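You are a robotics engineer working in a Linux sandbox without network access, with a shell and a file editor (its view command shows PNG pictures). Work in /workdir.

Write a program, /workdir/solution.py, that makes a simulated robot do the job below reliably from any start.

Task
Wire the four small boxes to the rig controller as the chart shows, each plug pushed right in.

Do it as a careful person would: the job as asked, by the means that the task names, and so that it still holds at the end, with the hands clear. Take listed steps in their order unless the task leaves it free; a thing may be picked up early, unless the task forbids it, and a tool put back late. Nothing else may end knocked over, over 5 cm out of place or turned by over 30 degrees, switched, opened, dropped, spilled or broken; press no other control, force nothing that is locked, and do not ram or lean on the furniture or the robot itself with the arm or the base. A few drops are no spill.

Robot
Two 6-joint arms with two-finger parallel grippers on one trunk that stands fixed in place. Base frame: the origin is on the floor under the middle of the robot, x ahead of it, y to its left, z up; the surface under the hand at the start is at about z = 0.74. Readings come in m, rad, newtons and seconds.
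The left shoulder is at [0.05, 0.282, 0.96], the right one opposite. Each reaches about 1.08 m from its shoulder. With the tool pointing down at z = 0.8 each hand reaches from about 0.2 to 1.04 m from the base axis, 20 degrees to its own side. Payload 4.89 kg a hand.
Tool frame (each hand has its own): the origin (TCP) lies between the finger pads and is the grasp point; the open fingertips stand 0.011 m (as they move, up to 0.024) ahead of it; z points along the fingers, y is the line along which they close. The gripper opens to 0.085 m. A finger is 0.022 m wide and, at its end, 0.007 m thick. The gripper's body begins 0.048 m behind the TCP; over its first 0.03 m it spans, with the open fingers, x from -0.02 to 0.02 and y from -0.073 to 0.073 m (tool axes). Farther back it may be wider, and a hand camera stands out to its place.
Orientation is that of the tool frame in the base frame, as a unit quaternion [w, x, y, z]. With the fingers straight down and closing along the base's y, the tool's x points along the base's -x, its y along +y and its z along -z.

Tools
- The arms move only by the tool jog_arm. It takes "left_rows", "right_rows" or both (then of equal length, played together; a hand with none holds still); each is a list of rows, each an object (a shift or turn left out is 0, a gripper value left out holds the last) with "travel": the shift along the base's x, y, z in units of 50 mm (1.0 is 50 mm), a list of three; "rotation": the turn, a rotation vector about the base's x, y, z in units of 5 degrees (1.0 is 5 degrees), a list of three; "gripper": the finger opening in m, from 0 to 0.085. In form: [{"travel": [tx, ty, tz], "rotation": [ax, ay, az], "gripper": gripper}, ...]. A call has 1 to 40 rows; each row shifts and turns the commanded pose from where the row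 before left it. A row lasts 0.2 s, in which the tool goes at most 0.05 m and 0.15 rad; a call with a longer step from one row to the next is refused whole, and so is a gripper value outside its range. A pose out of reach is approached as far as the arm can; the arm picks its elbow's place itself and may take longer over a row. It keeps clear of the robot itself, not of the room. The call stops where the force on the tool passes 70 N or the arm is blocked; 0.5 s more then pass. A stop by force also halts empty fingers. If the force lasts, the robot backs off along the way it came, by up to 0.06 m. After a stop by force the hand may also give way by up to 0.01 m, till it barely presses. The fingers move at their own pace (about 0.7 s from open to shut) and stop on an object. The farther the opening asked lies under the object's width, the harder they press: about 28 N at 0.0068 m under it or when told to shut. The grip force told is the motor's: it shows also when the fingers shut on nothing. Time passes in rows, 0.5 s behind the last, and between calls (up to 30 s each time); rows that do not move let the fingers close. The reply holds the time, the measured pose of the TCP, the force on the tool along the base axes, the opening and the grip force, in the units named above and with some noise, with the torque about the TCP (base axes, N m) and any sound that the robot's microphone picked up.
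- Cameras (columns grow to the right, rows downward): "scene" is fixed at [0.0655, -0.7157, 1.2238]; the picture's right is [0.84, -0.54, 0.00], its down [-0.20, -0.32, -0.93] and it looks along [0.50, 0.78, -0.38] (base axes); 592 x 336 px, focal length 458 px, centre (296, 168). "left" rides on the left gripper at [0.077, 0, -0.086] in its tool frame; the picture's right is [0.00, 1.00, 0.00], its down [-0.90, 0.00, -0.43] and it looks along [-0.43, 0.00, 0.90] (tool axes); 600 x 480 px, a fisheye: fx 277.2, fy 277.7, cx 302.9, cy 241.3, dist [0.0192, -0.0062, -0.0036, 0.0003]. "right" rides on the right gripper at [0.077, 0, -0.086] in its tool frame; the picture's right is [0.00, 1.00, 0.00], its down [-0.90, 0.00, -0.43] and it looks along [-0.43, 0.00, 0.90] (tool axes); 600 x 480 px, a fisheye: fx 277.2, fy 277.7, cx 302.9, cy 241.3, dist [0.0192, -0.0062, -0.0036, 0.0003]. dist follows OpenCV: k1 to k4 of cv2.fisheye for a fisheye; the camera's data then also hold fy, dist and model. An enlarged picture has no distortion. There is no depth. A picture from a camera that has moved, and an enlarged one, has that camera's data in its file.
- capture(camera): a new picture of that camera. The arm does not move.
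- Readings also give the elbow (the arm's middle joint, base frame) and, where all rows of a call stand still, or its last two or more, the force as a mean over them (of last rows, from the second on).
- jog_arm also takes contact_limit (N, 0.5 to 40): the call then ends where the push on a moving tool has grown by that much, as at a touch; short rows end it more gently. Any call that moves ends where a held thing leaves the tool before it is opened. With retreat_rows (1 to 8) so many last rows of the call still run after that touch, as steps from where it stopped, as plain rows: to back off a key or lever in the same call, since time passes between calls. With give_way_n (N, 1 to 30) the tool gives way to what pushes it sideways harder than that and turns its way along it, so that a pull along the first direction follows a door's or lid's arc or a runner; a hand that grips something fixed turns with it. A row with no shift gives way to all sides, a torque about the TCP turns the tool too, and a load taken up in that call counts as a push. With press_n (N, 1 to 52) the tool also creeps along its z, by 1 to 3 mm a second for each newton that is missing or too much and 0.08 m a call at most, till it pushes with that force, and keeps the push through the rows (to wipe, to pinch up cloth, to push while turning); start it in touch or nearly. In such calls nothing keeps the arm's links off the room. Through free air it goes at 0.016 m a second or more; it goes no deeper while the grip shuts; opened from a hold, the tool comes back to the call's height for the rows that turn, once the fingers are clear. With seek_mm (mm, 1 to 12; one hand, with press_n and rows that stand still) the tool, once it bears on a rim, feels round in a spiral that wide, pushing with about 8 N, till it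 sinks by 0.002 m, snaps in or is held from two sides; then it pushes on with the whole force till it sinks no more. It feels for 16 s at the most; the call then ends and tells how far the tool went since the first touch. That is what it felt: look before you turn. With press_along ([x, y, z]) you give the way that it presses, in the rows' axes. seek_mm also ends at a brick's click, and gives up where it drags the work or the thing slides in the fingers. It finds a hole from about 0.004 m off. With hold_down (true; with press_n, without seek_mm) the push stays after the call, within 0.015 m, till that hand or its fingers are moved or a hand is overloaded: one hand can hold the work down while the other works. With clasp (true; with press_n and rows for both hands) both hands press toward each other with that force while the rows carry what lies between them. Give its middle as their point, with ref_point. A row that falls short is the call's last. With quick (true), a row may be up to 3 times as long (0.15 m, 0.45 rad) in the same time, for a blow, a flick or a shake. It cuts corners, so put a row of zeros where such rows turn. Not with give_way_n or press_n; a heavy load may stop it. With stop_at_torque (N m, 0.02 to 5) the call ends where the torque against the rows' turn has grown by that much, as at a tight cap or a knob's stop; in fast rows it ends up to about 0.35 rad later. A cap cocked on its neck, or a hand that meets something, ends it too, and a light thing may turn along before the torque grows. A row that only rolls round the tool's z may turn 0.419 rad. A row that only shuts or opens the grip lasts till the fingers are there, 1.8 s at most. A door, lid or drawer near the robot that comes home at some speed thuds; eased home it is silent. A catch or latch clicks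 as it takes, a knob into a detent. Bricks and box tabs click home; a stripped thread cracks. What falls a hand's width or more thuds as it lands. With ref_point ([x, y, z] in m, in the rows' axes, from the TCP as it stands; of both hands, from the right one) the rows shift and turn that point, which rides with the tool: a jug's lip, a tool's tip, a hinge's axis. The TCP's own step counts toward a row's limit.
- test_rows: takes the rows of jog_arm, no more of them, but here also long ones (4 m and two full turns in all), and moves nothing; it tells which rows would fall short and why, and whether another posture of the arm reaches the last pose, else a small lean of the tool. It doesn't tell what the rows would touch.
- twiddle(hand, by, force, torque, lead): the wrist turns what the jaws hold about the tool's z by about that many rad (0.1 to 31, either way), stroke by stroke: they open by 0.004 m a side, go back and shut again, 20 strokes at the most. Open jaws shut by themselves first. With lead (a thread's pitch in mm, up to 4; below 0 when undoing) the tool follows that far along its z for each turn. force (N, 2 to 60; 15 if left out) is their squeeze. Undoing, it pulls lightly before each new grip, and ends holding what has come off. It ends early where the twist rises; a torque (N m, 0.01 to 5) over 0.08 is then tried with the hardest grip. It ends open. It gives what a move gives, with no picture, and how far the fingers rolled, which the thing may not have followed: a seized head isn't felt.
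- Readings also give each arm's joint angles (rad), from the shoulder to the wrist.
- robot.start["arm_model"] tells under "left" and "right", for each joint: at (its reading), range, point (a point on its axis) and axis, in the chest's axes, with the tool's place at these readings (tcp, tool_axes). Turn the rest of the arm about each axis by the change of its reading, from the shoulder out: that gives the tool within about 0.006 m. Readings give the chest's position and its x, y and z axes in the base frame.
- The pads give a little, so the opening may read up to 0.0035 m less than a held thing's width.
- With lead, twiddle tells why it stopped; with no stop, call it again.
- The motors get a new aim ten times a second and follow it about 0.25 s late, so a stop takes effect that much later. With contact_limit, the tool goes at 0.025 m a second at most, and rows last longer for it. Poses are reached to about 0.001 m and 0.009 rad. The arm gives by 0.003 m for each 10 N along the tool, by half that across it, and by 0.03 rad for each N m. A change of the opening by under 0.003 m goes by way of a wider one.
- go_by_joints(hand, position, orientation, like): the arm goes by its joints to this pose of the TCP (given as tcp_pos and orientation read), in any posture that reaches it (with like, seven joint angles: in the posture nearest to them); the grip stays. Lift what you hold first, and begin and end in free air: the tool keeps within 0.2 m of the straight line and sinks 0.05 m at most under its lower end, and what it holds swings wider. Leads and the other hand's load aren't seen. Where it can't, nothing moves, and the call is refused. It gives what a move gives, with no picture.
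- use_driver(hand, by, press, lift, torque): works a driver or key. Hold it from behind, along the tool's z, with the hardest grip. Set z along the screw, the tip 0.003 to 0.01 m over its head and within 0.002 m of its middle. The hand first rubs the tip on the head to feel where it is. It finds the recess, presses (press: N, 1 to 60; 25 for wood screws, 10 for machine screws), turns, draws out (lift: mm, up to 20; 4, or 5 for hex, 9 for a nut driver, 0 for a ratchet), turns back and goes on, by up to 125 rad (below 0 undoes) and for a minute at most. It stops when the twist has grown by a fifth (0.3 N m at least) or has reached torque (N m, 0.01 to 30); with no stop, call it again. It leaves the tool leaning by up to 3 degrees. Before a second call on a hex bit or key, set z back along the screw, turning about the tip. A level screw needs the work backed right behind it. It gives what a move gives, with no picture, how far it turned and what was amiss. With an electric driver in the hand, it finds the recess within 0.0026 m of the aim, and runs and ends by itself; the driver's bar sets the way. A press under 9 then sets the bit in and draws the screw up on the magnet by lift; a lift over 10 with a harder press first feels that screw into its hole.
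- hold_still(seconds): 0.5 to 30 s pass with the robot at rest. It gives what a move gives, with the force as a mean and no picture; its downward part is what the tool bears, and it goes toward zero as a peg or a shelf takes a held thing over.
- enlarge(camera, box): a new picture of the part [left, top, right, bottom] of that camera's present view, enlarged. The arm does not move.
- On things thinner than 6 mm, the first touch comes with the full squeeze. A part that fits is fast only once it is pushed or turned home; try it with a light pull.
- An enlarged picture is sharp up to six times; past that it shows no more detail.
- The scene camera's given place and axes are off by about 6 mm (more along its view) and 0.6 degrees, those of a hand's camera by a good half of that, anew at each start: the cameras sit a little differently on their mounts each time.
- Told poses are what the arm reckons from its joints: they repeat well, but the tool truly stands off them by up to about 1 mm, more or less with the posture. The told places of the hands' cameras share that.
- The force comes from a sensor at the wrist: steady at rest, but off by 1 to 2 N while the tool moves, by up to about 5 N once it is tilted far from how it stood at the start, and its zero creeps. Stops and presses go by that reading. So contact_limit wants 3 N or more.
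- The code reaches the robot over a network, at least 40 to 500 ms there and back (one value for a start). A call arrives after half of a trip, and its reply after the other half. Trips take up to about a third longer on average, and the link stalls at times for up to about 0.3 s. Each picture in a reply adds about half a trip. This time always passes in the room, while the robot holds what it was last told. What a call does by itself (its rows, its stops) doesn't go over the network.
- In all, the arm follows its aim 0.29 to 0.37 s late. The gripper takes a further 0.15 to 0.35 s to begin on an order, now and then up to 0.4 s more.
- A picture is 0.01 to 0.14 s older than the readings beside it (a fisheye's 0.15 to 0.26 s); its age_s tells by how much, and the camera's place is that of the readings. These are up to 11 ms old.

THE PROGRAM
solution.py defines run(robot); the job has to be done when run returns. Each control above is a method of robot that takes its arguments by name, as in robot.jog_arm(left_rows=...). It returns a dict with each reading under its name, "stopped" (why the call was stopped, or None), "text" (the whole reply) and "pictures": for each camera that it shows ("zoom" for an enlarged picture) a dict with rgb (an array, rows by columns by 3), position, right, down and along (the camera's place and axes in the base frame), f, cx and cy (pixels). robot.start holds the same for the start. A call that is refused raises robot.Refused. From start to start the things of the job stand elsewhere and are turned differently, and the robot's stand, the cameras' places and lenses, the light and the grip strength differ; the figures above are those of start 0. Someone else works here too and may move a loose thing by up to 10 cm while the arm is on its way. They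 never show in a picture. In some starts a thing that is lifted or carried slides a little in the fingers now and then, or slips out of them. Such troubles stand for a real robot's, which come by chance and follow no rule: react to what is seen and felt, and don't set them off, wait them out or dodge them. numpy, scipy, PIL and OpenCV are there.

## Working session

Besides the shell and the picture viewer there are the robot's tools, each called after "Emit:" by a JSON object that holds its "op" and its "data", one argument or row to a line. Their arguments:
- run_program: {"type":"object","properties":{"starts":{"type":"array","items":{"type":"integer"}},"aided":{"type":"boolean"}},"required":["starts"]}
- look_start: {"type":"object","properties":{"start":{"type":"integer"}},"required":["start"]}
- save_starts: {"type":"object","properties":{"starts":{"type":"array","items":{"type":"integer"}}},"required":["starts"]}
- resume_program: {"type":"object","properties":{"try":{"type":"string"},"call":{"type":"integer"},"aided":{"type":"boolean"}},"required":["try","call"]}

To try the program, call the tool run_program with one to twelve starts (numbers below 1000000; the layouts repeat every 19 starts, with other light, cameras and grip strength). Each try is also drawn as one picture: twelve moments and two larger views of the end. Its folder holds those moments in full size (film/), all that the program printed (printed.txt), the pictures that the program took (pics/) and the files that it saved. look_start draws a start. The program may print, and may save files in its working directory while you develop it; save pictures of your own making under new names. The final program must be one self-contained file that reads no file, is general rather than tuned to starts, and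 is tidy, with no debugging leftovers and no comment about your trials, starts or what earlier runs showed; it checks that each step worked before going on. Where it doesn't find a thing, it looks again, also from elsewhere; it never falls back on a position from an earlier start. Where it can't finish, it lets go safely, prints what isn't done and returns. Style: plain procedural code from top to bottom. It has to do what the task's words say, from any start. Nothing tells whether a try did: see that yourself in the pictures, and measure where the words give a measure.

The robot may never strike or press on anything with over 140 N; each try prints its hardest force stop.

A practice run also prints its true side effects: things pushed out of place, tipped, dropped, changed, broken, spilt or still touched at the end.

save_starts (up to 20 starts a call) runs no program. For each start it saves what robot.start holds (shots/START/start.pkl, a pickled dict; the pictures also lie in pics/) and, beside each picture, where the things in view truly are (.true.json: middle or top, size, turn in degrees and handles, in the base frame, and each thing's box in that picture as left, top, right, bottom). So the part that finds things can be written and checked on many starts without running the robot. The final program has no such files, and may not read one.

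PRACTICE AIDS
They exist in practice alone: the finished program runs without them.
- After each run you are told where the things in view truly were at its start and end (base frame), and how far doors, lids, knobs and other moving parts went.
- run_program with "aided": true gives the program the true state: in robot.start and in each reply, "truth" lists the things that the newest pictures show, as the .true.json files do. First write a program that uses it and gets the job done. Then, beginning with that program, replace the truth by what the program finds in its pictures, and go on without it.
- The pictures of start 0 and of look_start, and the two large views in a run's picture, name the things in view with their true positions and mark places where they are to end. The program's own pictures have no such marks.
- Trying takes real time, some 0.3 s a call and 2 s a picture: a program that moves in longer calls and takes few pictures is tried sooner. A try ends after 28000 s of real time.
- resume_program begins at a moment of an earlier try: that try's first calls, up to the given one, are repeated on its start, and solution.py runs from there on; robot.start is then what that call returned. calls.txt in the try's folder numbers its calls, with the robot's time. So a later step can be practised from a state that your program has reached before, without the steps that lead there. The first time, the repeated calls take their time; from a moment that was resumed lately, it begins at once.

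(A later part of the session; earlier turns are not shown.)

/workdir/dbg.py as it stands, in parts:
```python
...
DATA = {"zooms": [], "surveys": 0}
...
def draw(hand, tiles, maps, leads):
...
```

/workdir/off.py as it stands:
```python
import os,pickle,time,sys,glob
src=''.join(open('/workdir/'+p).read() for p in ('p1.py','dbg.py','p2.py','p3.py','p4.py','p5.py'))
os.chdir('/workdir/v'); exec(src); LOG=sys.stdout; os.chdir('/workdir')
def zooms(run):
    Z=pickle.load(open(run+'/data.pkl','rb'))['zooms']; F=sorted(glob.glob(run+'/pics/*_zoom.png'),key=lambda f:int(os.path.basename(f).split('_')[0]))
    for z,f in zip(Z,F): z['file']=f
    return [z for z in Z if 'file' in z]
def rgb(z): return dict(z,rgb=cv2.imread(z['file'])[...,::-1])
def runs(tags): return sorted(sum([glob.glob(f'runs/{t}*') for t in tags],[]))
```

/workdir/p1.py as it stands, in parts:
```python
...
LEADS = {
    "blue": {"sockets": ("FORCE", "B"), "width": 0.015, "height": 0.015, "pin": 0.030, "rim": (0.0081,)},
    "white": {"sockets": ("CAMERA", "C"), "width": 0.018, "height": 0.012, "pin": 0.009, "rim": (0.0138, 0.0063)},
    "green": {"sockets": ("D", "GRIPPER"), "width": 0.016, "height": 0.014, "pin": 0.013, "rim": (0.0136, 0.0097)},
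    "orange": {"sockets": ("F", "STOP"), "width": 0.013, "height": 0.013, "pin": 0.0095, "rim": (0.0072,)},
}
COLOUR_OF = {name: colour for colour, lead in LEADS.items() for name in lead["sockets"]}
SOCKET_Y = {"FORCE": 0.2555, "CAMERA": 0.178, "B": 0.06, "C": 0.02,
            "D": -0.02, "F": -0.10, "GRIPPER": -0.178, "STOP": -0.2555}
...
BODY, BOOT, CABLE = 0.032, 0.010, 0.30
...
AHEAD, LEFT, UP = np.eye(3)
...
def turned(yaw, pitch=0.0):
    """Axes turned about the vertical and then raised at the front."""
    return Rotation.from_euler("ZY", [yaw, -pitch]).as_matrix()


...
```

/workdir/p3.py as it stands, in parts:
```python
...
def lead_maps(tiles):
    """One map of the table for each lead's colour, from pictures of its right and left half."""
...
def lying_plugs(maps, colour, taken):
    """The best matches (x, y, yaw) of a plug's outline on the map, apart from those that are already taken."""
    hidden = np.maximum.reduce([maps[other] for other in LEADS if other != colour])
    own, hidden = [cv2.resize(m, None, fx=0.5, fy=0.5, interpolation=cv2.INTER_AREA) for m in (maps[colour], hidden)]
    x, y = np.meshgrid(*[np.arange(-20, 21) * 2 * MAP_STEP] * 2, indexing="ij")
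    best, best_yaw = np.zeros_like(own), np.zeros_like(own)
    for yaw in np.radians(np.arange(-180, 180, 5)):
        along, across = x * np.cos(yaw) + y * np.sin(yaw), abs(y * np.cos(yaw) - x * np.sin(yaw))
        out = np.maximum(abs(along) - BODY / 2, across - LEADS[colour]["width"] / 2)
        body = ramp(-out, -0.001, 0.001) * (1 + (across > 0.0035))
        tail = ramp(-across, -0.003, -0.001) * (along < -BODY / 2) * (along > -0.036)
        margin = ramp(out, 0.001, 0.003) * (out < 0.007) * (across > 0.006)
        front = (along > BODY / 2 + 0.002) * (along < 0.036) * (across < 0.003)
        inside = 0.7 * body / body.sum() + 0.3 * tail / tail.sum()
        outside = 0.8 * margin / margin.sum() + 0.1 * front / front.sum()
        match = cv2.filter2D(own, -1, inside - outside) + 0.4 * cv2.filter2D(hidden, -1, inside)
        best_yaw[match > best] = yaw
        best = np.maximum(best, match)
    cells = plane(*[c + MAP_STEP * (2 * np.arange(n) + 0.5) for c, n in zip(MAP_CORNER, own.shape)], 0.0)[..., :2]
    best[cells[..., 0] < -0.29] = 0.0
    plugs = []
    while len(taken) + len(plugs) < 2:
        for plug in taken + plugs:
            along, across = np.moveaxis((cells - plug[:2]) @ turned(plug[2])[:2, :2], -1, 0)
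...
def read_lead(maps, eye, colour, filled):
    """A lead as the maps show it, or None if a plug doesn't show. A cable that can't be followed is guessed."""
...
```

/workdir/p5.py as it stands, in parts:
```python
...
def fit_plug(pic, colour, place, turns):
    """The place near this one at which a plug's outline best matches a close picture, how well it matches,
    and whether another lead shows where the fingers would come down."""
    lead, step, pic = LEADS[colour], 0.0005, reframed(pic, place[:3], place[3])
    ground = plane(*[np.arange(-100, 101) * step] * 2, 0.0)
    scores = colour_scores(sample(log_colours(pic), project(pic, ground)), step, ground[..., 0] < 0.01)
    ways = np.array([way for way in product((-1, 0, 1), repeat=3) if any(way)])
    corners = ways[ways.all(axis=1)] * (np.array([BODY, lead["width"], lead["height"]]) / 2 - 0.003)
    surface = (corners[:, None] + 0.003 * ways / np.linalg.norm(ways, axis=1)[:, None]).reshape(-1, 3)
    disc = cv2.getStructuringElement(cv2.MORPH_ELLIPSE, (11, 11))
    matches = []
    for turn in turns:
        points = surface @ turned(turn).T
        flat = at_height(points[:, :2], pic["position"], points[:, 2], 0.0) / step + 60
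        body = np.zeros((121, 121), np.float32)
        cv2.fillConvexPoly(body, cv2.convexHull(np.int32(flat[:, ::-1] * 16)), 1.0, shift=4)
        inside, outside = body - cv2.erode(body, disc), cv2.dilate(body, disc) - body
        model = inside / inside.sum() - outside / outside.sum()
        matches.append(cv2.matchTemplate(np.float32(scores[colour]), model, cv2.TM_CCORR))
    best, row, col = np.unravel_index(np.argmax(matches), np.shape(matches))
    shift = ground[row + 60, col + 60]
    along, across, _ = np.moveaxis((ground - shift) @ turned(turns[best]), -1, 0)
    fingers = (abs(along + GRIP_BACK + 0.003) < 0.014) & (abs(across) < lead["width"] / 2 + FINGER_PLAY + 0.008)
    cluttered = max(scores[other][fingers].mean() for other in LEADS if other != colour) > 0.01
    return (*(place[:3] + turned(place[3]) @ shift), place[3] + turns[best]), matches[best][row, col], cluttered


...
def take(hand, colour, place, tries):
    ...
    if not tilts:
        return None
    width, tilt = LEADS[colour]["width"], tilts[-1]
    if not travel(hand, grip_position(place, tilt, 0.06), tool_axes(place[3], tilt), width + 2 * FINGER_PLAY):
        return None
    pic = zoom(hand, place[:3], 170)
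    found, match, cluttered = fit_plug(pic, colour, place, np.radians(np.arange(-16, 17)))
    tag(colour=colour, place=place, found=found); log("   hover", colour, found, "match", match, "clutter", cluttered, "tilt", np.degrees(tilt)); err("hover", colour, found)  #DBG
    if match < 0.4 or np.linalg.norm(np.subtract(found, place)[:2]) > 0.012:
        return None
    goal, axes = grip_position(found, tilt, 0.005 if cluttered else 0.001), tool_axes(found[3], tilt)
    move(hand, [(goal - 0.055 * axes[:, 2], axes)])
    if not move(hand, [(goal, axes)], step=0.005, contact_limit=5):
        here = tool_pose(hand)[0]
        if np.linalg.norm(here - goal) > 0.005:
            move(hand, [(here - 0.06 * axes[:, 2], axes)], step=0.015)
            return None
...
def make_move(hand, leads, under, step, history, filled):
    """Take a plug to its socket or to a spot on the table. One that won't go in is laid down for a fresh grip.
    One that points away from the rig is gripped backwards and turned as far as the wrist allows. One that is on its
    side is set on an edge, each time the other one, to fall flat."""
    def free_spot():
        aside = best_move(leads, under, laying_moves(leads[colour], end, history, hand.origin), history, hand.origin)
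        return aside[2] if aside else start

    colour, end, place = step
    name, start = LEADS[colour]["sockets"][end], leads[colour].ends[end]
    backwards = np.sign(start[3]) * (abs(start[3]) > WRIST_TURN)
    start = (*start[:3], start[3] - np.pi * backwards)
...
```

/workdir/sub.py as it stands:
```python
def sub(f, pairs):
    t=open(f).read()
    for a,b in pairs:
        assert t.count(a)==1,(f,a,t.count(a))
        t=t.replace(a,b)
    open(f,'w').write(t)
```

```bash
cd /workdir && grep -n "def lying_plugs\|def fit_plug\|def make_move" p*.py && cat t_sur.py | head -60; cat t_fit.py | head -50; ls runs | tail -20; ls runs/025*/ | head -20
```

```text
p3.py:51:def lying_plugs(maps, colour, taken):
p5.py:5:def fit_plug(pic, colour, place, turns):
p5.py:177:def make_move(hand, leads, under, step, history, filled):
exec(open('off.py').read())
every=int(os.environ.get('EVERY',3)); n=0; worst=[]
log0=log
for r in runs(sys.argv[1:]):
    Z=[z for z in zooms(r) if z['who']=='survey']
    for k in range(int(os.environ.get('FROM',0)),len(Z)//2,every):
        tiles=[rgb(z) for z in Z[2*k:2*k+2]]; T={(t[0],*np.round(t[1],3)):t for z in tiles for t in z['truth']}.values()
        tried={nm for nm in SOCKET_Y for t in T if t[0]==COLOUR_OF[nm] and t[1][2]>0.03 and abs(t[1][1]-SOCKET_Y[nm])<0.005}
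        msgs=[]; log=lambda *a,quiet=False: None if quiet else msgs.append(' '.join(str(np.round(x,2)) if not isinstance(x,str) else x.strip() for x in a))
        maps=lead_maps(tiles); eye=tiles[0]['position']; leads=[read_lead(maps,eye,c,tried) for c in LEADS]
        for c,l in zip(LEADS,leads):
            if l is None: msgs.append('MISS '+c); continue
            L=np.linalg.norm(np.diff(l.line[PLUG_POINTS:-PLUG_POINTS,:3],axis=0),axis=1).sum()
            if not 0.29<L<0.325: msgs.append(f'{c} L{L:.3f}')
            for e in l.ends:
                ts=[t for t in T if t[0]==c]
                if len(ts)<2: continue
                d,a=min((np.linalg.norm(t[1][:3]-e[:3])*1000,abs(np.degrees(wrapped(t[1][3]-e[3])))) for t in ts); worst.append((d,a))
                if d>7 or a>9: msgs.append(f'{c} err {d:.0f} {a:.0f}')
        if msgs:
            print(r[5:],k,msgs); os.chdir('v'); DATA['surveys']=n; log=lambda *a,**k:0; draw(SimpleNamespace(reply={'t':0}),tiles,maps,leads); os.chdir('..'); n+=1
print(len(worst),np.percentile(worst,[50,90,99],axis=0).round(1).tolist())
exec(open('off.py').read())
for who in ('take',):
  R={c:[] for c in LEADS}
  for r in runs(sys.argv[1:]):
    for z in zooms(r):
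        if z['who']==who and 'place' in z:
            c=z['colour']; f,m,cl=fit_plug(rgb(z),c,z['place'],np.radians(np.arange(-16,17)) if who=='take' else [0.0])
            ts=[t for t in z['truth'] if t[0]==c]
            if not ts: continue
            t=min(ts,key=lambda t:np.linalg.norm(t[1][:3]-f[:3])); d=(t[1][:3]-f[:3])@turned(f[3])*1000; a=np.degrees(wrapped(t[1][3]-f[3]))
            R[c].append((d[0],d[1],a,m,cl))
            if abs(d[0])>2.5 or abs(d[1])>2.5 or abs(a)>3 or m<0.6: print(who,z['file'][5:],c,d.round(1),round(a),round(float(m),2))
  for c in R: print(who,c,len(R[c]),np.mean(R[c],0).round(2),np.std(R[c],0).round(2)[:4],np.min(R[c],0)[3].round(2))
023_start2018
023_start2019
023_start2020
023_start2026
023_start2029
023_start2034
023_start2053
024_start2007
024_start2009
024_start2010
024_start2011
024_start2012
024_start2013
024_start2014
024_start2015
024_start2019
024_start2020
024_start2038
024_start2057
025_start2019
calls.txt
data.pkl
film
film.png
log.txt
pics
printed.txt
s00.jpg
s01.jpg
s02.jpg
s03.jpg
s04.jpg
s05.jpg
s06.jpg
s07.jpg
s08.jpg
s09.jpg
s10.jpg
s11.jpg
s12.jpg
```

```bash
cd /workdir && cat dbg.py; cat sub.py; cat resume.py; grep -n "#DBG" p*.py | head -50
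```

```text
import pickle, time
LOG = open("log.txt", "w")
DATA = {"zooms": [], "surveys": 0}
def log(*a, quiet=False):
    if not quiet:
        print(*[np.round(np.asarray(x, float), 4).tolist() if isinstance(x, (np.ndarray, float, np.floating, tuple)) else x for x in a], file=LOG, flush=True)
def note(hand, options):
    r = hand.reply
    extra = [l[:110] for l in r["text"].split("\n") if not l.startswith(("left", "right", "chest", "t:", "stops so far"))]
    if extra or "press_n" in options:
        log("      jog", r["t"], tool_pose(hand)[0], "F", reading(hand, "force"), reading(hand, "opening"), extra)
def true_plugs(hand, reply):
    out = []
    for x in reply.get("truth", []):
        if "plug" in x["name"]:
            c = x["name"].split()[0]; yaw = np.radians(x["yaw"] + 90)
            p = (np.array(x["centre"]) + np.r_[heading(yaw), 0] * (0.005 - LEADS[c]["pin"] / 2) - hand.origin) @ hand.frame
            out.append((c, np.r_[p, wrapped(yaw)], x["tilt"], x["foot_top_z"]))
    return out
def keep(hand, reply):
    import sys
    pic = placed(hand, reply["pictures"]["zoom"])
    who = sys._getframe(2).f_code.co_name
    DATA["zooms"].append(dict({k: v for k, v in pic.items() if k != "rgb"}, truth=true_plugs(hand, reply), who=who, hand=hand.name, tcp=tool_pose(hand)[0], t=hand.reply["t"]))
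    pickle.dump(DATA, open("data.pkl", "wb"))
def tag(**k):
    DATA["zooms"][-1].update(k); pickle.dump(DATA, open("data.pkl", "wb"))
def err(label, colour, place):
    T = [t for t in DATA["zooms"][-1]["truth"] if t[0] == colour]
    if T:
        t = min(T, key=lambda t: np.linalg.norm(t[1][:3] - np.array(place[:3])))
        log("      true-" + label, np.round((t[1][:3] - np.array(place[:3])) @ turned(place[3]) * 1000, 1), round(float(np.degrees(wrapped(t[1][3] - place[3]))), 1), "tilt", t[2], "thick", round((t[3][1] - t[3][0]) * 1000))
def draw(hand, tiles, maps, leads):
    ground = plane(*[corner + MAP_STEP * np.arange(n) for corner, n in zip(MAP_CORNER, MAP_SHAPE)], MAP_Z)
    im = np.hstack([sample(t["rgb"], project(t, g)) for t, g in zip(tiles, np.split(ground, 2, axis=1))])[..., ::-1].copy()
    sc = np.clip(sum(maps[c][..., None] * np.array(k) for c, k in zip(LEADS, [(200, 60, 0), (150, 150, 150), (0, 150, 0), (0, 90, 200)])), 0, 255).astype(np.uint8)
    for lead in leads.values():
        if lead:
            flat = at_height(lead.line[:, :2], tiles[0]["position"], lead.line[:, 2], MAP_Z)
            cv2.polylines(sc, [np.int32((flat - MAP_CORNER)[:, ::-1] / MAP_STEP)], False, (0, 255, 255), 1)
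    cv2.imwrite("s%02d.jpg" % DATA["surveys"], np.vstack([im[::-1, ::-1], sc[::-1, ::-1]]))
    log("survey", DATA["surveys"], hand.reply["t"], " ".join("?" if l is None else l.colour[0] + str([("in" if not is_lying(e) else (round(e[0] * 1000), round(e[1] * 1000), round(np.degrees(e[3])))) for e in l.ends]).replace(" ", "") + ("L%d" if l.seen else "UNSEEN%d") % (1000 * np.linalg.norm(np.diff(l.line[PLUG_POINTS:-PLUG_POINTS, :3], axis=0), axis=1).sum()) for l in map(leads.get, LEADS)))
    DATA["surveys"] += 1
def wrapped(angle):
    return (angle + np.pi) % (2 * np.pi) - np.pi
def sub(f, pairs):
    t=open(f).read()
    for a,b in pairs:
        assert t.count(a)==1,(f,a,t.count(a))
        t=t.replace(a,b)
    open(f,'w').write(t)


def run(robot):
    CAL={'left': ([0.4725752559835563, 0.06532930085228672, 0.7398898111220886], 0.002598361284504148, [0.003582313258428378, 0.0003286799607528834, -0.0017401335532557345, 0.0035967172612421084, 0.0031253991974619358, -0.0035048223680544544]), 'right': ([0.4736541872871225, 0.06513159303471194, 0.7404334480805101], 0.0004566776263236375, [-0.0008386863698092107, -4.523827380442662e-05, -0.00444588717281209, -0.0020295812808711366, -0.0005590783188915698, -0.0028362731689527344])}
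    robot.start["pictures"]={n:robot.capture(camera=n)["pictures"][n] for n in ("left","right")}
    hands=[new_hand(robot,"left",1),new_hand(robot,"right",-1)]
    for h in hands:
        h.origin,h.frame,h.mount=np.array(CAL[h.name][0]),turned(CAL[h.name][1]),np.array(CAL[h.name][2])
    for h in hands: park(h)
    print(wire(hands,{n:0.0 for n in ['FORCE', 'B', 'CAMERA', 'D', 'GRIPPER', 'F', 'STOP']}))
    for h in hands: park(h)
p2.py:26:    note(hand, options)  #DBG
p2.py:84:    keep(hand, reply)  #DBG
p2.py:155:        log("rig", len(sights), best * 1000, np.median(abs(misfit(best))), abs(misfit(best)).max())  #DBG
p2.py:171:        log("   origin", hand.origin)  #DBG
p2.py:186:        log("rough", np.array([rig_x, rig_y, rig_yaw, score]))  #DBG
p3.py:77:        log("      match", colour, cells[cell], best[cell], quiet=best[cell] > 0.7)  #DBG
p3.py:165:            log("      socket", name, shown.max(), quiet=shown.max() > 0.85)  #DBG
p3.py:196:            log("   cross", top.colour, k, "over", low.colour, n, side if top is a else -side, np.array(shown))  #DBG
p3.py:210:        draw(hand, tiles, maps, leads)  #DBG
p4.py:191:            log("   plan", len(known), "cost", so_far)  #DBG
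p4.py:207:    log("   plan", len(known), "guess", least)  #DBG
p5.py:38:    log("      before-open", tool_pose(hand)[0])  #DBG
p5.py:40:    log("      after-open", tool_pose(hand)[0], reading(hand, "force"))  #DBG
p5.py:55:    log("   TILTS", np.degrees(tilts), quiet=tilts[:1] == clear_tilts(place)[:1] != [])  #DBG
p5.py:63:    tag(colour=colour, place=place, found=found); log("   hover", colour, found, "match", match, "clutter", cluttered, "tilt", np.degrees(tilt)); err("hover", colour, found)  #DBG
p5.py:75:    log("      shut", tool_pose(hand)[0], reading(hand, "opening"), reading(hand, "grasp_force"), reading(hand, "force"))  #DBG
p5.py:138:    zoom(hand, tool_pose(hand)[0] + axes @ grip.middle + 0.01 * AHEAD, 170); tag(colour=COLOUR_OF[name], stage="pre", name=name, grip=(grip.middle, grip.tilt)); err("held", COLOUR_OF[name], (*(tool_pose(hand)[0] + axes @ grip.middle), 0.0))  #DBG
p5.py:143:    log("      short", (home - tool_pose(hand)[0]) * 1000)  #DBG
p5.py:146:        log("      short", (home - tool_pose(hand)[0]) * 1000)  #DBG
p5.py:164:    tag(colour=colour, place=home_place(name)); log("   gap", name, np.r_[gaps[rise.argmax()] * 1000, 0], "match", rise.max()); err("home", colour, home_place(name))  #DBG
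p5.py:194:            log("   RAKE", start)  #DBG
p5.py:199:        log("   TURN", (x, y, z))  #DBG
p5.py:203:        log("   TIP", (x, y), (-1) ** tries)  #DBG
p5.py:236:                log("RESEAT", name)  #DBG
p5.py:256:            log("MOVE", step[0], step[1], step[2] if is_lying(step[2]) else "in")  #DBG
```

```bash
cd /workdir && cat off.py && grep -n "survey\|hover\|MOVE\|TIP\|RAKE\|TURN\|match" runs/025_start2019/log.txt | cut -c1-220 | head -120
```

```text
import os,pickle,time,sys,glob
src=''.join(open('/workdir/'+p).read() for p in ('p1.py','dbg.py','p2.py','p3.py','p4.py','p5.py'))
os.chdir('/workdir/v'); exec(src); LOG=sys.stdout; os.chdir('/workdir')
def zooms(run):
    Z=pickle.load(open(run+'/data.pkl','rb'))['zooms']; F=sorted(glob.glob(run+'/pics/*_zoom.png'),key=lambda f:int(os.path.basename(f).split('_')[0]))
    for z,f in zip(Z,F): z['file']=f
    return [z for z in Z if 'file' in z]
def rgb(z): return dict(z,rgb=cv2.imread(z['file'])[...,::-1])
def runs(tags): return sorted(sum([glob.glob(f'runs/{t}*') for t in tags],[]))
1:      match white [-0.2835, -0.1415] 0.6096
2:survey 0 1754.3 b['in','in']L306 w['in',(-283,-141,100)]UNSEEN305 g['in','in']L315 o['in','in']L313
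11:      match white [-0.0735, -0.0055] 0.5478
12:survey 1 1760.9 b['in','in']L311 w['in',(-74,-5,-110)]L302 g['in','in']L327 o['in','in']L316
18:MOVE green 0 [-0.156, -0.068, 0.007, 1.0036]
19:   hover green [-0.015, -0.0205, 0.04, 0.0] match 0.8214 clutter True tilt 6.0
20:      true-hover [0.8, 0.4, 0.6] -179.0 tilt 88 thick 16
25:   gap D [58.5, 0.0] match 0.0
27:      match white [-0.0655, -0.0075] 0.5765
28:survey 2 1798.9 b['in','in']L307 w['in',(-66,-7,-95)]L302 g[(-161,-71,90),'in']L282 o['in','in']L314
34:MOVE blue 1 [-0.076, 0.1055, 0.0075, -0.48]
35:   hover blue [-0.015, 0.06, 0.04, 0.0] match 0.7863 clutter False tilt 6.0
36:      true-hover [-0.4, -0.3, 0.1] 0.0 tilt 89 thick 16
41:   gap B [58.5, 0.0] match 0.0
43:      match white [-0.0795, 0.0105] 0.5726
44:survey 3 1836.3 b['in',(-58,102,-25)]L302 w['in',(-80,10,-95)]L304 g[(-161,-69,85),'in']L282 o['in','in']L314
48:MOVE white 1 in
49:   hover white [-0.0723, 0.0134, 0.006, -1.5184] match 0.3664 clutter False tilt 6.0
50:      true-hover [-4.4, -2.5, 3.1] 57.0 tilt 90 thick 18
51:   gap C [58.5, 0.0] match 0.0
53:      match white [-0.0795, 0.0105] 0.5604
54:survey 4 1856.3 b['in',(-58,102,-25)]L302 w['in',(-80,10,-95)]L304 g[(-161,-69,85),'in']L282 o['in','in']L314
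58:MOVE white 1 in
59:   hover white [-0.08, 0.006, 0.006, -1.501] match 0.3585 clutter False tilt 10.0
60:      true-hover [-11.2, 5.7, 3.1] 56.0 tilt 90 thick 18
61:   gap C [58.5, 0.0] match 0.0
63:      match white [-0.0795, 0.0265] 0.5532
64:survey 5 1875.7 b['in',(-58,102,-25)]L302 w['in',(-80,26,100)]L338 g[(-161,-69,85),'in']L282 o['in','in']L314
68:MOVE green 0 in
69:   hover green [-0.1607, -0.0663, 0.007, 1.4835] match 0.5194 clutter False tilt 10.0
70:      true-hover [0.6, 0.9, 0.6] 178.0 tilt 90 thick 16
73:   TIP [-0.156, -0.048] -1
76:   gap D [58.5, 0.0] match 0.0
78:      match white [-0.0715, 0.0085] 0.5764
79:survey 6 1911.3 b['in',(-58,100,-25)]L301 w['in',(-72,8,-80)]L305 g[(-151,-55,55),'in']L292 o['in','in']L315
83:MOVE white 1 in
84:   hover white [-0.0706, 0.0056, 0.006, -1.501] match 0.3529 clutter False tilt 14.0
85:      true-hover [-12.3, -3.6, 3.1] 56.0 tilt 90 thick 18
86:   gap C [58.5, 0.0] match 0.0
88:      match white [-0.0795, 0.0105] 0.5586
89:survey 7 1932.4 b['in',(-58,102,-25)]L302 w['in',(-80,10,-95)]L304 g[(-151,-53,55),'in']L292 o['in','in']L315
93:MOVE white 1 in
94:   hover white [-0.0723, 0.0134, 0.006, -1.5184] match 0.3666 clutter False tilt 6.0
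95:      true-hover [-4.4, -2.5, 3.1] 57.0 tilt 90 thick 18
96:   gap C [58.5, 0.0] match 0.0
98:      match white [-0.0795, 0.0265] 0.5613
99:survey 8 1951.8 b['in',(-58,102,-25)]L302 w['in',(-80,26,100)]L339 g[(-151,-53,55),'in']L292 o['in','in']L314
103:MOVE green 0 in
104:   hover green [-0.1492, -0.05, 0.007, 0.9599] match 0.5137 clutter False tilt 14.0
105:      true-hover [1.1, 0.9, 0.6] -159.0 tilt 90 thick 16
108:   TIP [-0.136, -0.048] 1
111:   gap D [58.5, 0.0] match 0.0
113:      match white [-0.0795, 0.0085] 0.5681
114:survey 9 1987.1 b['in',(-58,100,-25)]L300 w['in',(-80,8,-95)]L304 g[(-141,-43,60),'in']L288 o['in','in']L314
118:MOVE white 1 in
119:   hover white [-0.0722, 0.0129, 0.006, -1.5184] match 0.3647 clutter False tilt 10.0
120:      true-hover [-4.9, -2.6, 3.1] 57.0 tilt 90 thick 18
121:   gap C [58.5, 0.0] match 0.0
123:      match white [-0.0795, 0.0265] 0.5585
124:survey 10 2009.3 b['in',(-58,102,-25)]L301 w['in',(-80,26,100)]L338 g[(-141,-41,60),'in']L288 o['in','in']L314
128:MOVE green 0 in
129:   hover green [-0.1387, -0.0395, 0.007, 1.0472] match 0.5083 clutter False tilt 6.0
130:      true-hover [-0.2, 2.1, 0.6] -151.0 tilt 90 thick 16
133:   TIP [-0.156, -0.048] -1
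136:   gap D [58.5, 0.0] match 0.0
138:      match white [-0.0715, 0.0085] 0.5808
139:survey 11 2044.5 b['in',(-58,100,-25)]L300 w['in',(-72,8,-80)]L304 g[(-149,-55,50),'in']L293 o['in','in']L314
143:MOVE white 1 in
144:   hover white [-0.0706, 0.0056, 0.006, -1.5184] match 0.3509 clutter False tilt 14.0
145:      true-hover [-12.2, -3.8, 3.1] 57.0 tilt 90 thick 18
146:   gap C [58.5, 0.0] match 0.0
148:      match white [-0.0715, 0.0085] 0.5771
149:survey 12 2065.7 b['in',(-58,102,-25)]L302 w['in',(-72,8,-80)]L306 g[(-149,-53,50),'in']L294 o['in','in']L315
153:MOVE white 1 in
154:   hover white [-0.0711, 0.0086, 0.006, -1.4835] match 0.3633 clutter False tilt 6.0
155:      true-hover [-9.4, -3.1, 3.1] 55.0 tilt 90 thick 18
156:   gap C [58.5, 0.0] match 0.0
158:      match white [-0.0795, 0.0105] 0.5754
159:survey 13 2084.2 b['in',(-58,102,-25)]L302 w['in',(-80,10,-95)]L304 g[(-149,-53,50),'in']L293 o['in','in']L314
163:MOVE blue 1 in
164:   hover blue [-0.0565, 0.1002, 0.0075, -0.4363] match 0.78 clutter False tilt 10.0
165:      true-hover [-1.1, 0.0, 0.6] 2.0 tilt 81 thick 26
175:   gap B [-0.5, 0.0] match 0.8447
177:      match white [-0.0675, 0.0105] 0.5654
178:survey 14 2128.5 b['in','in']L309 w['in',(-68,10,-100)]L292 g[(-149,-53,50),'in']L294 o['in','in']L314
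184:MOVE blue 0 [-0.096, 0.25, 0.0075, 0.829]
185:   hover blue [-0.015, 0.255, 0.04, 0.0] match 0.6032 clutter False tilt 6.0
186:      true-hover [0.1, -0.3, 0.1] 0.0 tilt 90 thick 16
191:   gap FORCE [58.5, 0.0] match 0.0
193:      match white [-0.0555, 0.0025] 0.5953
194:survey 15 2165.7 b[(-96,253,50),'in']L303 w['in',(-56,2,-90)]L304 g[(-149,-53,50),'in']L294 o['in','in']L314
200:MOVE blue 0 in
201:   hover blue [-0.0948, 0.2505, 0.0075, 0.8727] match 0.7958 clutter False tilt 10.0
202:      true-hover [0.1, -0.1, 0.6] -2.0 tilt 89 thick 17
212:   gap FORCE [-0.75, 0.0] match 0.8415
214:      match white [-0.0555, 0.0025] 0.5961
215:survey 16 2210.2 b['in','in']L309 w['in',(-56,2,-90)]L301 g[(-149,-53,50),'in']L293 o['in','in']L314
221:MOVE blue 1 [-0.096, 0.1055, 0.0075, -0.6545]
222:   hover blue [-0.015, 0.06, 0.04, 0.0] match 0.8522 clutter True tilt 14.0
223:      true-hover [-0.4, -0.3, 0.1] 0.0 tilt 90 thick 16
228:   gap B [58.5, 0.0] match 0.0
230:      match white [-0.0675, 0.0125] 0.5748
231:survey 17 2250.8 b['in',(-54,114,-40)]UNSEEN305 w['in',(-68,12,-85)]L307 g[(-149,-53,50),'in']L294 o['in','in']L315
234:      match white [-0.0655, 0.0305] 0.533
235:survey 18 2257.4 b['in',(-54,112,-35)]UNSEEN305 w['in',(-66,31,90)]UNSEEN305 g[(-151,-55,50),'in']L303 o['in','in']L315
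238:      match white [-0.0675, 0.0165] 0.5924
239:survey 19 2264.3 b['in',(-54,115,-40)]UNSEEN305 w['in',(-68,16,-85)]L304 g[(-150,-54,50),'in']L282 o['in','in']L314
243:MOVE white 1 in
244:   hover white [-0.0627, 0.0129, 0.006, -1.4486] match 0.3492 clutter False tilt 30.0
245:      true-hover [-8.9, -2.5, 3.1] 26.0 tilt 90 thick 18
246:   gap C [58.5, 0.0] match 0.0
248:      match white [-0.0615, 0.0145] 0.5756
249:survey 20 2284.1 b['in',(-54,114,-40)]UNSEEN305 w['in',(-62,14,-75)]L306 g[(-149,-53,50),'in']L293 o['in','in']L314
252:      match white [-0.0635, 0.0145] 0.5321
253:survey 21 2290.7 b['in',(-54,112,-35)]UNSEEN305 w['in',(-64,15,-75)]L306 g[(-151,-55,50),'in']L303 o['in','in']L315
256:      match white [-0.0675, 0.0165] 0.6016
257:survey 22 2297.8 b['in',(-54,115,-40)]UNSEEN305 w['in',(-68,16,-85)]L304 g[(-150,-54,50),'in']L282 o['in','in']L313
261:MOVE white 1 in
262:   hover white [-0.0683, 0.0122, 0.006, -1.4137] match 0.3465 clutter False tilt 30.0
263:      true-hover [-8.8, 3.5, 3.1] 24.0 tilt 90 thick 18
```

```bash
cd /workdir && cat > t_side.py <<'E'
exec(open('off.py').read())
Z=zooms('runs/025_start2019')
T=[z for z in Z if z['who']=='take' and z.get('colour')=='white']
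for z in T[:3]: print(z['file'],np.round(z['place'],3),[ (np.round(t[1],3),t[2]) for t in z['truth'] if t[0]=='white'])
a=cv2.imread(T[0]['file']); b=cv2.imread('runs/025_start2019/s03.jpg')
a=cv2.resize(a,(760,760)); cv2.imwrite('v/m.jpg',np.hstack([a,b]))
E
python t_side.py
```

```text
runs/025_start2019/pics/1242_zoom.png [-0.08   0.01   0.006 -1.658] [(array([-0.016,  0.177,  0.04 ,  0.035]), 91), (array([-0.075,  0.018,  0.009, -0.524]), 90)]
runs/025_start2019/pics/1257_zoom.png [-0.08   0.01   0.006 -1.658] [(array([-0.016,  0.177,  0.04 ,  0.035]), 91), (array([-0.075,  0.018,  0.009, -0.524]), 90)]
runs/025_start2019/pics/1292_zoom.png [-0.072  0.008  0.006 -1.396] [(array([-0.016,  0.177,  0.04 ,  0.035]), 91), (array([-0.075,  0.018,  0.009, -0.524]), 90)]
```

View /workdir/v/m.jpg

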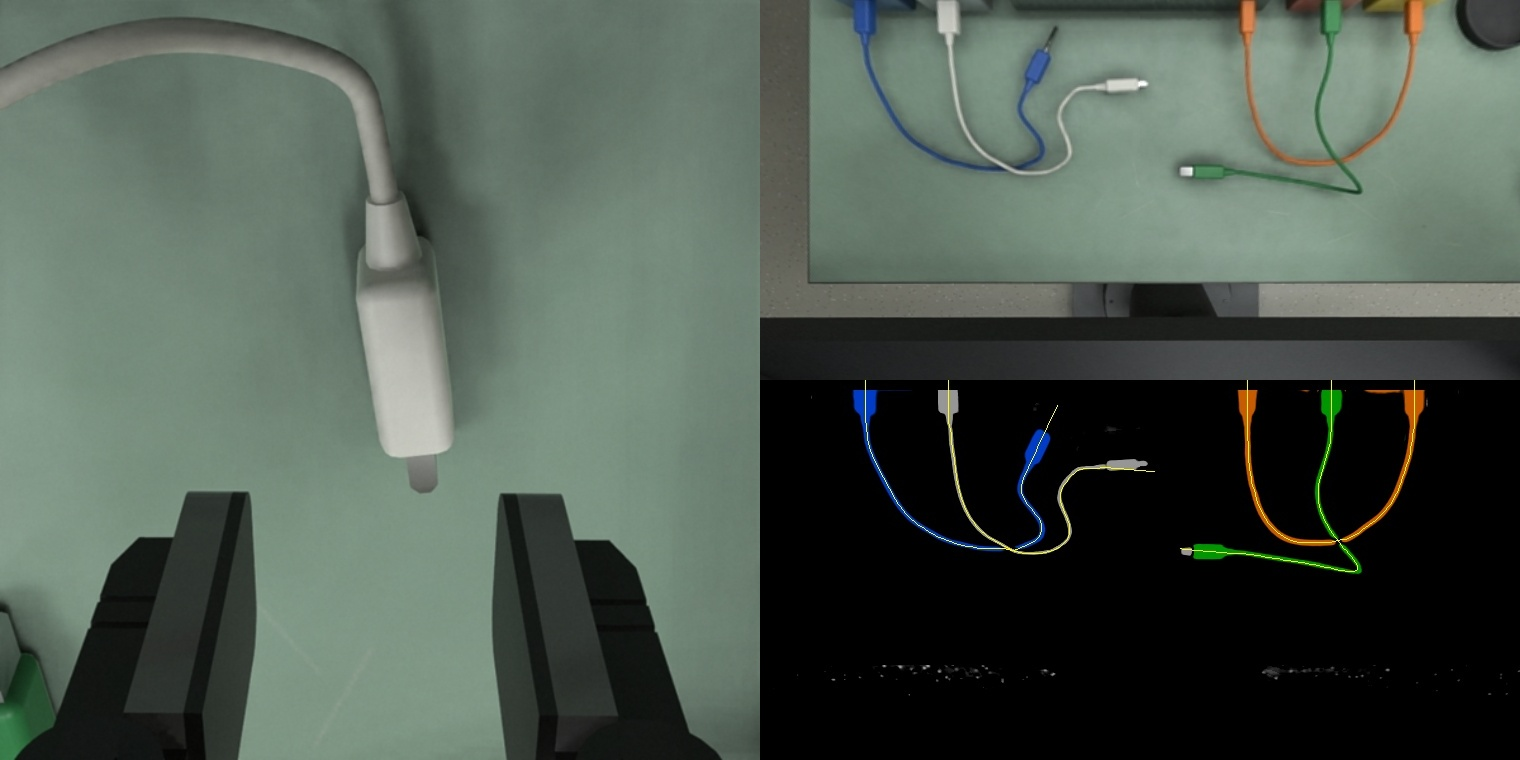

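```bash
cd /workdir && cp p3.py old/p3_c.py && cp p4.py old/p4_c.py && cp p5.py old/p5_c.py && cat > e.py <<'E'
from sub import sub
sub('p3.py',[
('''    """The best matches (x, y, yaw) of a plug's outline on the map, apart from those that are already taken."""''',
 '''    """The best matches (x, y, yaw) on the map of a plug lying flat or on its side, apart from those already taken."""'''),
('''    for yaw in np.radians(np.arange(-180, 180, 5)):
''','''    for yaw, (width, odds) in product(np.radians(np.arange(-180, 180, 5)), outlines(colour)):
'''),
('''across - LEADS[colour]["width"] / 2)
        body''','''across - width / 2)
        body'''),
('''        match = cv2.filter2D(own, -1, inside - outside) + 0.4 * cv2.filter2D(hidden, -1, inside)''',
 '''        match = odds * (cv2.filter2D(own, -1, inside - outside) + 0.4 * cv2.filter2D(hidden, -1, inside))'''),
('''def lying_plugs(maps''','''def outlines(colour):
    """A plug's widths from above, each with the weight of a match: lying flat and, if that differs much, on its side."""
    width, height = LEADS[colour]["width"], LEADS[colour]["height"]
    return [(width, 1.0)] + [(height, 0.8)] * (width - height > 0.003)


def lying_plugs(maps'''),
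])
sub('p5.py',[
('''    corners = ways[ways.all(axis=1)] * (np.array([BODY, lead["width"], lead["height"]]) / 2 - 0.003)
    surface = (corners[:, None] + 0.003 * ways / np.linalg.norm(ways, axis=1)[:, None]).reshape(-1, 3)
''','''    rounding = 0.003 * ways / np.linalg.norm(ways, axis=1)[:, None]
'''),
('''    for turn in turns:
        points = surface @ turned(turn).T
''','''    for (width, odds), turn in product(outlines(colour), turns):
        size = np.array([BODY, width, lead["width"] + lead["height"] - width])
        corners = ways[ways.all(axis=1)] * (size / 2 - 0.003) + (size[2] - lead["height"]) / 2 * UP
        points = (corners[:, None] + rounding).reshape(-1, 3) @ turned(turn).T
'''),
('''matches.append(cv2.matchTemplate(np.float32(scores[colour]), model, cv2.TM_CCORR))
    best, row, col = np.unravel_index(np.argmax(matches), np.shape(matches))
    shift = ground[row + 60, col + 60]
    along, across, _ = np.moveaxis((ground - shift) @ turned(turns[best]), -1, 0)''',
'''matches.append(odds * cv2.matchTemplate(np.float32(scores[colour]), model, cv2.TM_CCORR))
    best, row, col = np.unravel_index(np.argmax(matches), np.shape(matches))
    shift, turn = ground[row + 60, col + 60], turns[best % len(turns)]
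    along, across, _ = np.moveaxis((ground - shift) @ turned(turn), -1, 0)'''),
('''place[3] + turns[best]), matches''','''place[3] + turn), matches'''),
('''    One that points away from the rig is gripped backwards and turned as far as the wrist allows. One that is on its
    side is set on an edge, each time the other one, to fall flat."""''',
'''    One that points away from the rig is gripped backwards and turned as far as the wrist allows. One that is on its
    side is set on an edge, each time the other one, to fall flat. One too near the rig to be gripped is raked back."""'''),
])
E
python e.py && cat > t_side.py <<'E'
exec(open('off.py').read())
log=lambda *a,**k:None
new=outlines; old=lambda c:new(c)[:1]
n=m=0
for r in runs(sys.argv[1:]):
    ZZ=zooms(r)
    Z=[z for z in ZZ if z['who']=='survey']
    for k in range(0,len(Z)//2,int(os.environ.get('EVERY',2))):
        tiles=[rgb(z) for z in Z[2*k:2*k+2]]; T={(t[0],*np.round(t[1],3)):t for z in tiles for t in z['truth']}.values()
        tried={nm for nm in SOCKET_Y for t in T if t[0]==COLOUR_OF[nm] and t[1][2]>0.03 and abs(t[1][1]-SOCKET_Y[nm])<0.005}
        if {'C','CAMERA'}<=tried: continue
        maps=lead_maps(tiles); eye=tiles[0]['position']; L=[]
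        for outlines in (old,new): L.append(read_lead(maps,eye,'white',tried))
        n+=1
        e=[None if l is None else np.round(l.ends,3).tolist() for l in L]
        if e[0]!=e[1]: print(r[5:],k,e,[np.round(t[1],3).tolist() for t in T if t[0]=='white'])
    for z in ZZ:
        if z['who']=='take' and z.get('colour')=='white':
            F=[]
            for outlines in (old,new): F.append(fit_plug(rgb(z),'white',z['place'],np.radians(np.arange(-16,17))))
            m+=1
            if F[0][1]!=F[1][1]: print('  fit',z['file'][5:],[(np.round(f[0],4).tolist(),round(float(f[1]),2)) for f in F],[np.round(t[1],3).tolist() for t in z['truth'] if t[0]=='white'])
print(n,m)
E
(EVERY=6 python t_side.py 025 | cut -c1-300 | head -14) & (python t_side.py 024 | cut -c1-300) & (python t_side.py 019 020 021| cut -c1-300) ; wait
```

```text
025_start2019 12 [[[-0.016, 0.178, 0.04, 0.0], [-0.072, 0.008, 0.006, -1.396]], [[-0.016, 0.178, 0.04, 0.0], [-0.076, 0.014, 0.006, -1.484]]] [[-0.016, 0.177, 0.04, 0.035], [-0.075, 0.018, 0.009, -0.524]]
025_start2019 18 [[[-0.016, 0.178, 0.04, 0.0], [-0.066, 0.031, 0.006, 1.571]], [[-0.016, 0.178, 0.04, 0.0], [-0.068, 0.013, 0.006, -1.484]]] [[-0.016, 0.177, 0.04, 0.035], [-0.066, 0.021, 0.009, -0.995]]
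025_start2019 24 [[[-0.016, 0.178, 0.04, 0.0], [-0.066, 0.031, 0.006, 1.571]], [[-0.016, 0.178, 0.04, 0.0], [-0.066, 0.013, 0.006, -1.396]]] [[-0.016, 0.177, 0.04, 0.035], [-0.066, 0.021, 0.009, -0.995]]
025_start2019 30 [[[-0.016, 0.178, 0.04, 0.0], [-0.066, 0.031, 0.006, 1.571]], [[-0.016, 0.178, 0.04, 0.0], [-0.068, 0.013, 0.006, -1.484]]] [[-0.016, 0.177, 0.04, 0.035], [-0.066, 0.021, 0.009, -0.995]]
025_start2019 36 [[[-0.016, 0.178, 0.04, 0.0], [-0.133, 0.007, 0.006, -1.658]], [[-0.016, 0.178, 0.04, 0.0], [-0.133, 0.027, 0.006, 1.396]]] [[-0.016, 0.177, 0.04, 0.035], [-0.129, 0.03, 0.009, 0.541]]
025_start2019 42 [[[-0.016, 0.178, 0.04, 0.0], [-0.131, 0.039, 0.006, 1.396]], [[-0.016, 0.178, 0.04, 0.0], [-0.133, 0.023, 0.006, -1.92]]] [[-0.017, 0.177, 0.04, 0.035], [-0.13, 0.03, 0.009, 0.541]]
025_start2019 48 [[[-0.016, 0.178, 0.04, 0.0], [-0.131, 0.039, 0.006, 1.396]], [[-0.016, 0.178, 0.04, 0.0], [-0.133, 0.023, 0.006, -1.92]]] [[-0.017, 0.177, 0.04, 0.035], [-0.13, 0.03, 0.009, 0.541]]
025_start2019 60 [[[-0.016, 0.178, 0.04, 0.0], [-0.133, 0.005, 0.006, -1.745]], [[-0.016, 0.178, 0.04, 0.0], [-0.133, 0.023, 0.006, -1.92]]] [[-0.017, 0.177, 0.04, 0.035], [-0.131, 0.03, 0.009, 1.815]]
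025_start2019 66 [[[-0.016, 0.178, 0.04, 0.0], [-0.129, 0.021, 0.006, -1.745]], [[-0.016, 0.178, 0.04, 0.0], [-0.133, 0.023, 0.006, -1.92]]] [[-0.017, 0.177, 0.04, 0.035], [-0.131, 0.03, 0.009, 1.815]]
025_start2019 72 [[[-0.016, 0.178, 0.04, 0.0], [-0.129, 0.023, 0.006, -1.745]], [[-0.016, 0.178, 0.04, 0.0], [-0.133, 0.025, 0.006, -1.92]]] [[-0.016, 0.177, 0.04, 0.035], [-0.13, 0.03, 0.009, 1.815]]
025_start2019 78 [[[-0.016, 0.178, 0.04, 0.0], [-0.136, 0.026, 0.006, -2.007]], [[-0.016, 0.178, 0.04, 0.0], [-0.132, 0.028, 0.006, -1.92]]] [[-0.016, 0.177, 0.04, 0.035], [-0.129, 0.03, 0.009, 0.785]]
025_start2019 84 [[[-0.016, 0.178, 0.04, 0.0], [-0.135, 0.024, 0.006, -2.007]], [[-0.016, 0.178, 0.04, 0.0], [-0.132, 0.026, 0.006, -1.92]]] [[-0.017, 0.177, 0.04, 0.035], [-0.13, 0.03, 0.009, 0.785]]
  fit 025_start2019/pics/1242_zoom.png [([-0.0723, 0.0134, 0.006, -1.5184], 0.37), ([-0.0754, 0.0181, 0.006, -1.5708], 0.37)] [[-0.016, 0.177, 0.04, 0.035], [-0.075, 0.018, 0.009, -0.524]]
  fit 025_start2019/pics/1257_zoom.png [([-0.08, 0.006, 0.006, -1.501], 0.36), ([-0.0754, 0.0181, 0.006, -1.5882], 0.38)] [[-0.016, 0.177, 0.04, 0.035], [-0.075, 0.018, 0.009, -0.524]]
49 31
57 35
```

```bash
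cd /workdir && cat > e.py <<'E'
from sub import sub
sub('p3.py',[('[(height, 0.8)]','[(height, 0.9)]')])
sub('p5.py',[('if match < 0.4 or','if match < 0.3 or')])
E
python e.py; (EVERY=6 python t_side.py 025 | cut -c1-300 | head -18 > v/a1.txt) & (EVERY=1 python t_side.py 024 | cut -c1-300 > v/a2.txt) & (EVERY=1 python t_side.py 017 018 019 020 021| cut -c1-300 > v/a3.txt) ; wait; cat v/a1.txt v/a2.txt v/a3.txt
```

```text
025_start2019 0 [[[-0.016, 0.178, 0.04, 0.0], [-0.283, -0.141, 0.006, 1.745]], [[-0.016, 0.178, 0.04, 0.0], [-0.068, -0.003, 0.006, -1.745]]] [[-0.017, 0.177, 0.04, 0.035], [-0.069, 0.003, 0.009, 2.496]]
025_start2019 6 [[[-0.016, 0.178, 0.04, 0.0], [-0.072, 0.008, 0.006, -1.396]], [[-0.016, 0.178, 0.04, 0.0], [-0.074, 0.008, 0.006, -1.484]]] [[-0.017, 0.177, 0.04, 0.035], [-0.076, 0.018, 0.009, -0.524]]
025_start2019 12 [[[-0.016, 0.178, 0.04, 0.0], [-0.072, 0.008, 0.006, -1.396]], [[-0.016, 0.178, 0.04, 0.0], [-0.076, 0.014, 0.006, -1.484]]] [[-0.016, 0.177, 0.04, 0.035], [-0.075, 0.018, 0.009, -0.524]]
025_start2019 18 [[[-0.016, 0.178, 0.04, 0.0], [-0.066, 0.031, 0.006, 1.571]], [[-0.016, 0.178, 0.04, 0.0], [-0.068, 0.013, 0.006, -1.484]]] [[-0.016, 0.177, 0.04, 0.035], [-0.066, 0.021, 0.009, -0.995]]
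025_start2019 24 [[[-0.016, 0.178, 0.04, 0.0], [-0.066, 0.031, 0.006, 1.571]], [[-0.016, 0.178, 0.04, 0.0], [-0.066, 0.013, 0.006, -1.396]]] [[-0.016, 0.177, 0.04, 0.035], [-0.066, 0.021, 0.009, -0.995]]
025_start2019 30 [[[-0.016, 0.178, 0.04, 0.0], [-0.066, 0.031, 0.006, 1.571]], [[-0.016, 0.178, 0.04, 0.0], [-0.068, 0.013, 0.006, -1.484]]] [[-0.016, 0.177, 0.04, 0.035], [-0.066, 0.021, 0.009, -0.995]]
025_start2019 36 [[[-0.016, 0.178, 0.04, 0.0], [-0.133, 0.007, 0.006, -1.658]], [[-0.016, 0.178, 0.04, 0.0], [-0.133, 0.027, 0.006, 1.396]]] [[-0.016, 0.177, 0.04, 0.035], [-0.129, 0.03, 0.009, 0.541]]
025_start2019 42 [[[-0.016, 0.178, 0.04, 0.0], [-0.131, 0.039, 0.006, 1.396]], [[-0.016, 0.178, 0.04, 0.0], [-0.133, 0.023, 0.006, -1.92]]] [[-0.017, 0.177, 0.04, 0.035], [-0.13, 0.03, 0.009, 0.541]]
025_start2019 48 [[[-0.016, 0.178, 0.04, 0.0], [-0.131, 0.039, 0.006, 1.396]], [[-0.016, 0.178, 0.04, 0.0], [-0.133, 0.023, 0.006, -1.92]]] [[-0.017, 0.177, 0.04, 0.035], [-0.13, 0.03, 0.009, 0.541]]
025_start2019 54 [[[-0.016, 0.178, 0.04, 0.0], [-0.131, 0.005, 0.006, -1.571]], [[-0.016, 0.178, 0.04, 0.0], [-0.133, 0.025, 0.006, -1.92]]] [[-0.016, 0.177, 0.04, 0.035], [-0.129, 0.03, 0.009, 0.541]]
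025_start2019 60 [[[-0.016, 0.178, 0.04, 0.0], [-0.133, 0.005, 0.006, -1.745]], [[-0.016, 0.178, 0.04, 0.0], [-0.133, 0.023, 0.006, -1.92]]] [[-0.017, 0.177, 0.04, 0.035], [-0.131, 0.03, 0.009, 1.815]]
025_start2019 66 [[[-0.016, 0.178, 0.04, 0.0], [-0.129, 0.021, 0.006, -1.745]], [[-0.016, 0.178, 0.04, 0.0], [-0.133, 0.023, 0.006, -1.92]]] [[-0.017, 0.177, 0.04, 0.035], [-0.131, 0.03, 0.009, 1.815]]
025_start2019 72 [[[-0.016, 0.178, 0.04, 0.0], [-0.129, 0.023, 0.006, -1.745]], [[-0.016, 0.178, 0.04, 0.0], [-0.133, 0.025, 0.006, -1.92]]] [[-0.016, 0.177, 0.04, 0.035], [-0.13, 0.03, 0.009, 1.815]]
025_start2019 78 [[[-0.016, 0.178, 0.04, 0.0], [-0.136, 0.026, 0.006, -2.007]], [[-0.016, 0.178, 0.04, 0.0], [-0.132, 0.028, 0.006, -1.92]]] [[-0.016, 0.177, 0.04, 0.035], [-0.129, 0.03, 0.009, 0.785]]
025_start2019 84 [[[-0.016, 0.178, 0.04, 0.0], [-0.135, 0.024, 0.006, -2.007]], [[-0.016, 0.178, 0.04, 0.0], [-0.132, 0.026, 0.006, -1.92]]] [[-0.017, 0.177, 0.04, 0.035], [-0.13, 0.03, 0.009, 0.785]]
  fit 025_start2019/pics/1242_zoom.png [([-0.0723, 0.0134, 0.006, -1.5184], 0.37), ([-0.0754, 0.0181, 0.006, -1.5708], 0.42)] [[-0.016, 0.177, 0.04, 0.035], [-0.075, 0.018, 0.009, -0.524]]
  fit 025_start2019/pics/1257_zoom.png [([-0.08, 0.006, 0.006, -1.501], 0.36), ([-0.0754, 0.0181, 0.006, -1.5882], 0.43)] [[-0.016, 0.177, 0.04, 0.035], [-0.075, 0.018, 0.009, -0.524]]
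  fit 025_start2019/pics/1292_zoom.png [([-0.0706, 0.0056, 0.006, -1.501], 0.35), ([-0.0765, 0.0188, 0.006, -1.4486], 0.44)] [[-0.016, 0.177, 0.04, 0.035], [-0.075, 0.018, 0.009, -0.524]]
90 31
017_start1013 64 [None, [[-0.187, 0.054, 0.006, 1.047], [-0.124, 0.31, 0.006, -1.484]]] [[-0.075, 0.149, 0.006, 0.436], [-0.016, 0.019, 0.04, 0.0]]
017_start1013 66 [None, [[-0.195, 0.062, 0.006, -2.094], [-0.128, 0.34, 0.006, 1.658]]] [[-0.016, 0.177, 0.04, 0.0], [-0.156, 0.067, 0.006, -1.03]]
110 39
```

```bash
cd /workdir && cat > t_side2.py <<'E'
exec(open('off.py').read())
ZZ=zooms('runs/017_start1013'); Z=[z for z in ZZ if z['who']=='survey']
ims=[]
os.chdir('v')
for n,k in enumerate((64,66)):
    os.chdir('..'); tiles=[rgb(z) for z in Z[2*k:2*k+2]]; os.chdir('v')
    T={(t[0],*np.round(t[1],3)):t for z in tiles for t in z['truth']}.values()
    tried={nm for nm in SOCKET_Y for t in T if t[0]==COLOUR_OF[nm] and t[1][2]>0.03 and abs(t[1][1]-SOCKET_Y[nm])<0.005}
    maps=lead_maps(tiles); eye=tiles[0]['position']
    leads={c:read_lead(maps,eye,c,tried) for c in LEADS}
    DATA['surveys']=n; draw(SimpleNamespace(reply={'t':0}),tiles,maps,leads); ims.append(cv2.imread('s%02d.jpg'%n))
cv2.imwrite('m.jpg',np.hstack(ims))
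E
python t_side2.py
```

```text
      socket FORCE 0.0
      socket B 0.0
      match blue [-0.0795, -0.1575] 0.6505
      socket C 0.0
      match white [-0.1235, 0.3105] 0.5521
      socket D 0.0
      match green [-0.1495, 0.0125] 0.4
      socket F 0.0
      socket STOP 0.0002
survey 0 0 b[(-80,-157,-135),(-8,-17,95)]UNSEEN300 w[(-187,54,60),(-124,310,-85)]UNSEEN300 ? o[(-76,218,60),(-201,345,-85)]UNSEEN300
      socket FORCE 0.0
      socket B 0.0
      match blue [-0.2575, -0.0715] 0.6101
      socket CAMERA 0.0
      match white [-0.1275, 0.3405] 0.5311
      socket D 0.0
      match green [-0.2895, -0.1275] 0.4
      socket STOP 0.0002
survey 1 0 b[(-8,-198,90),(-257,-71,175)]L276 w[(-195,62,-120),(-128,340,95)]UNSEEN300 ? o['in',(-205,347,-85)]UNSEEN305
```

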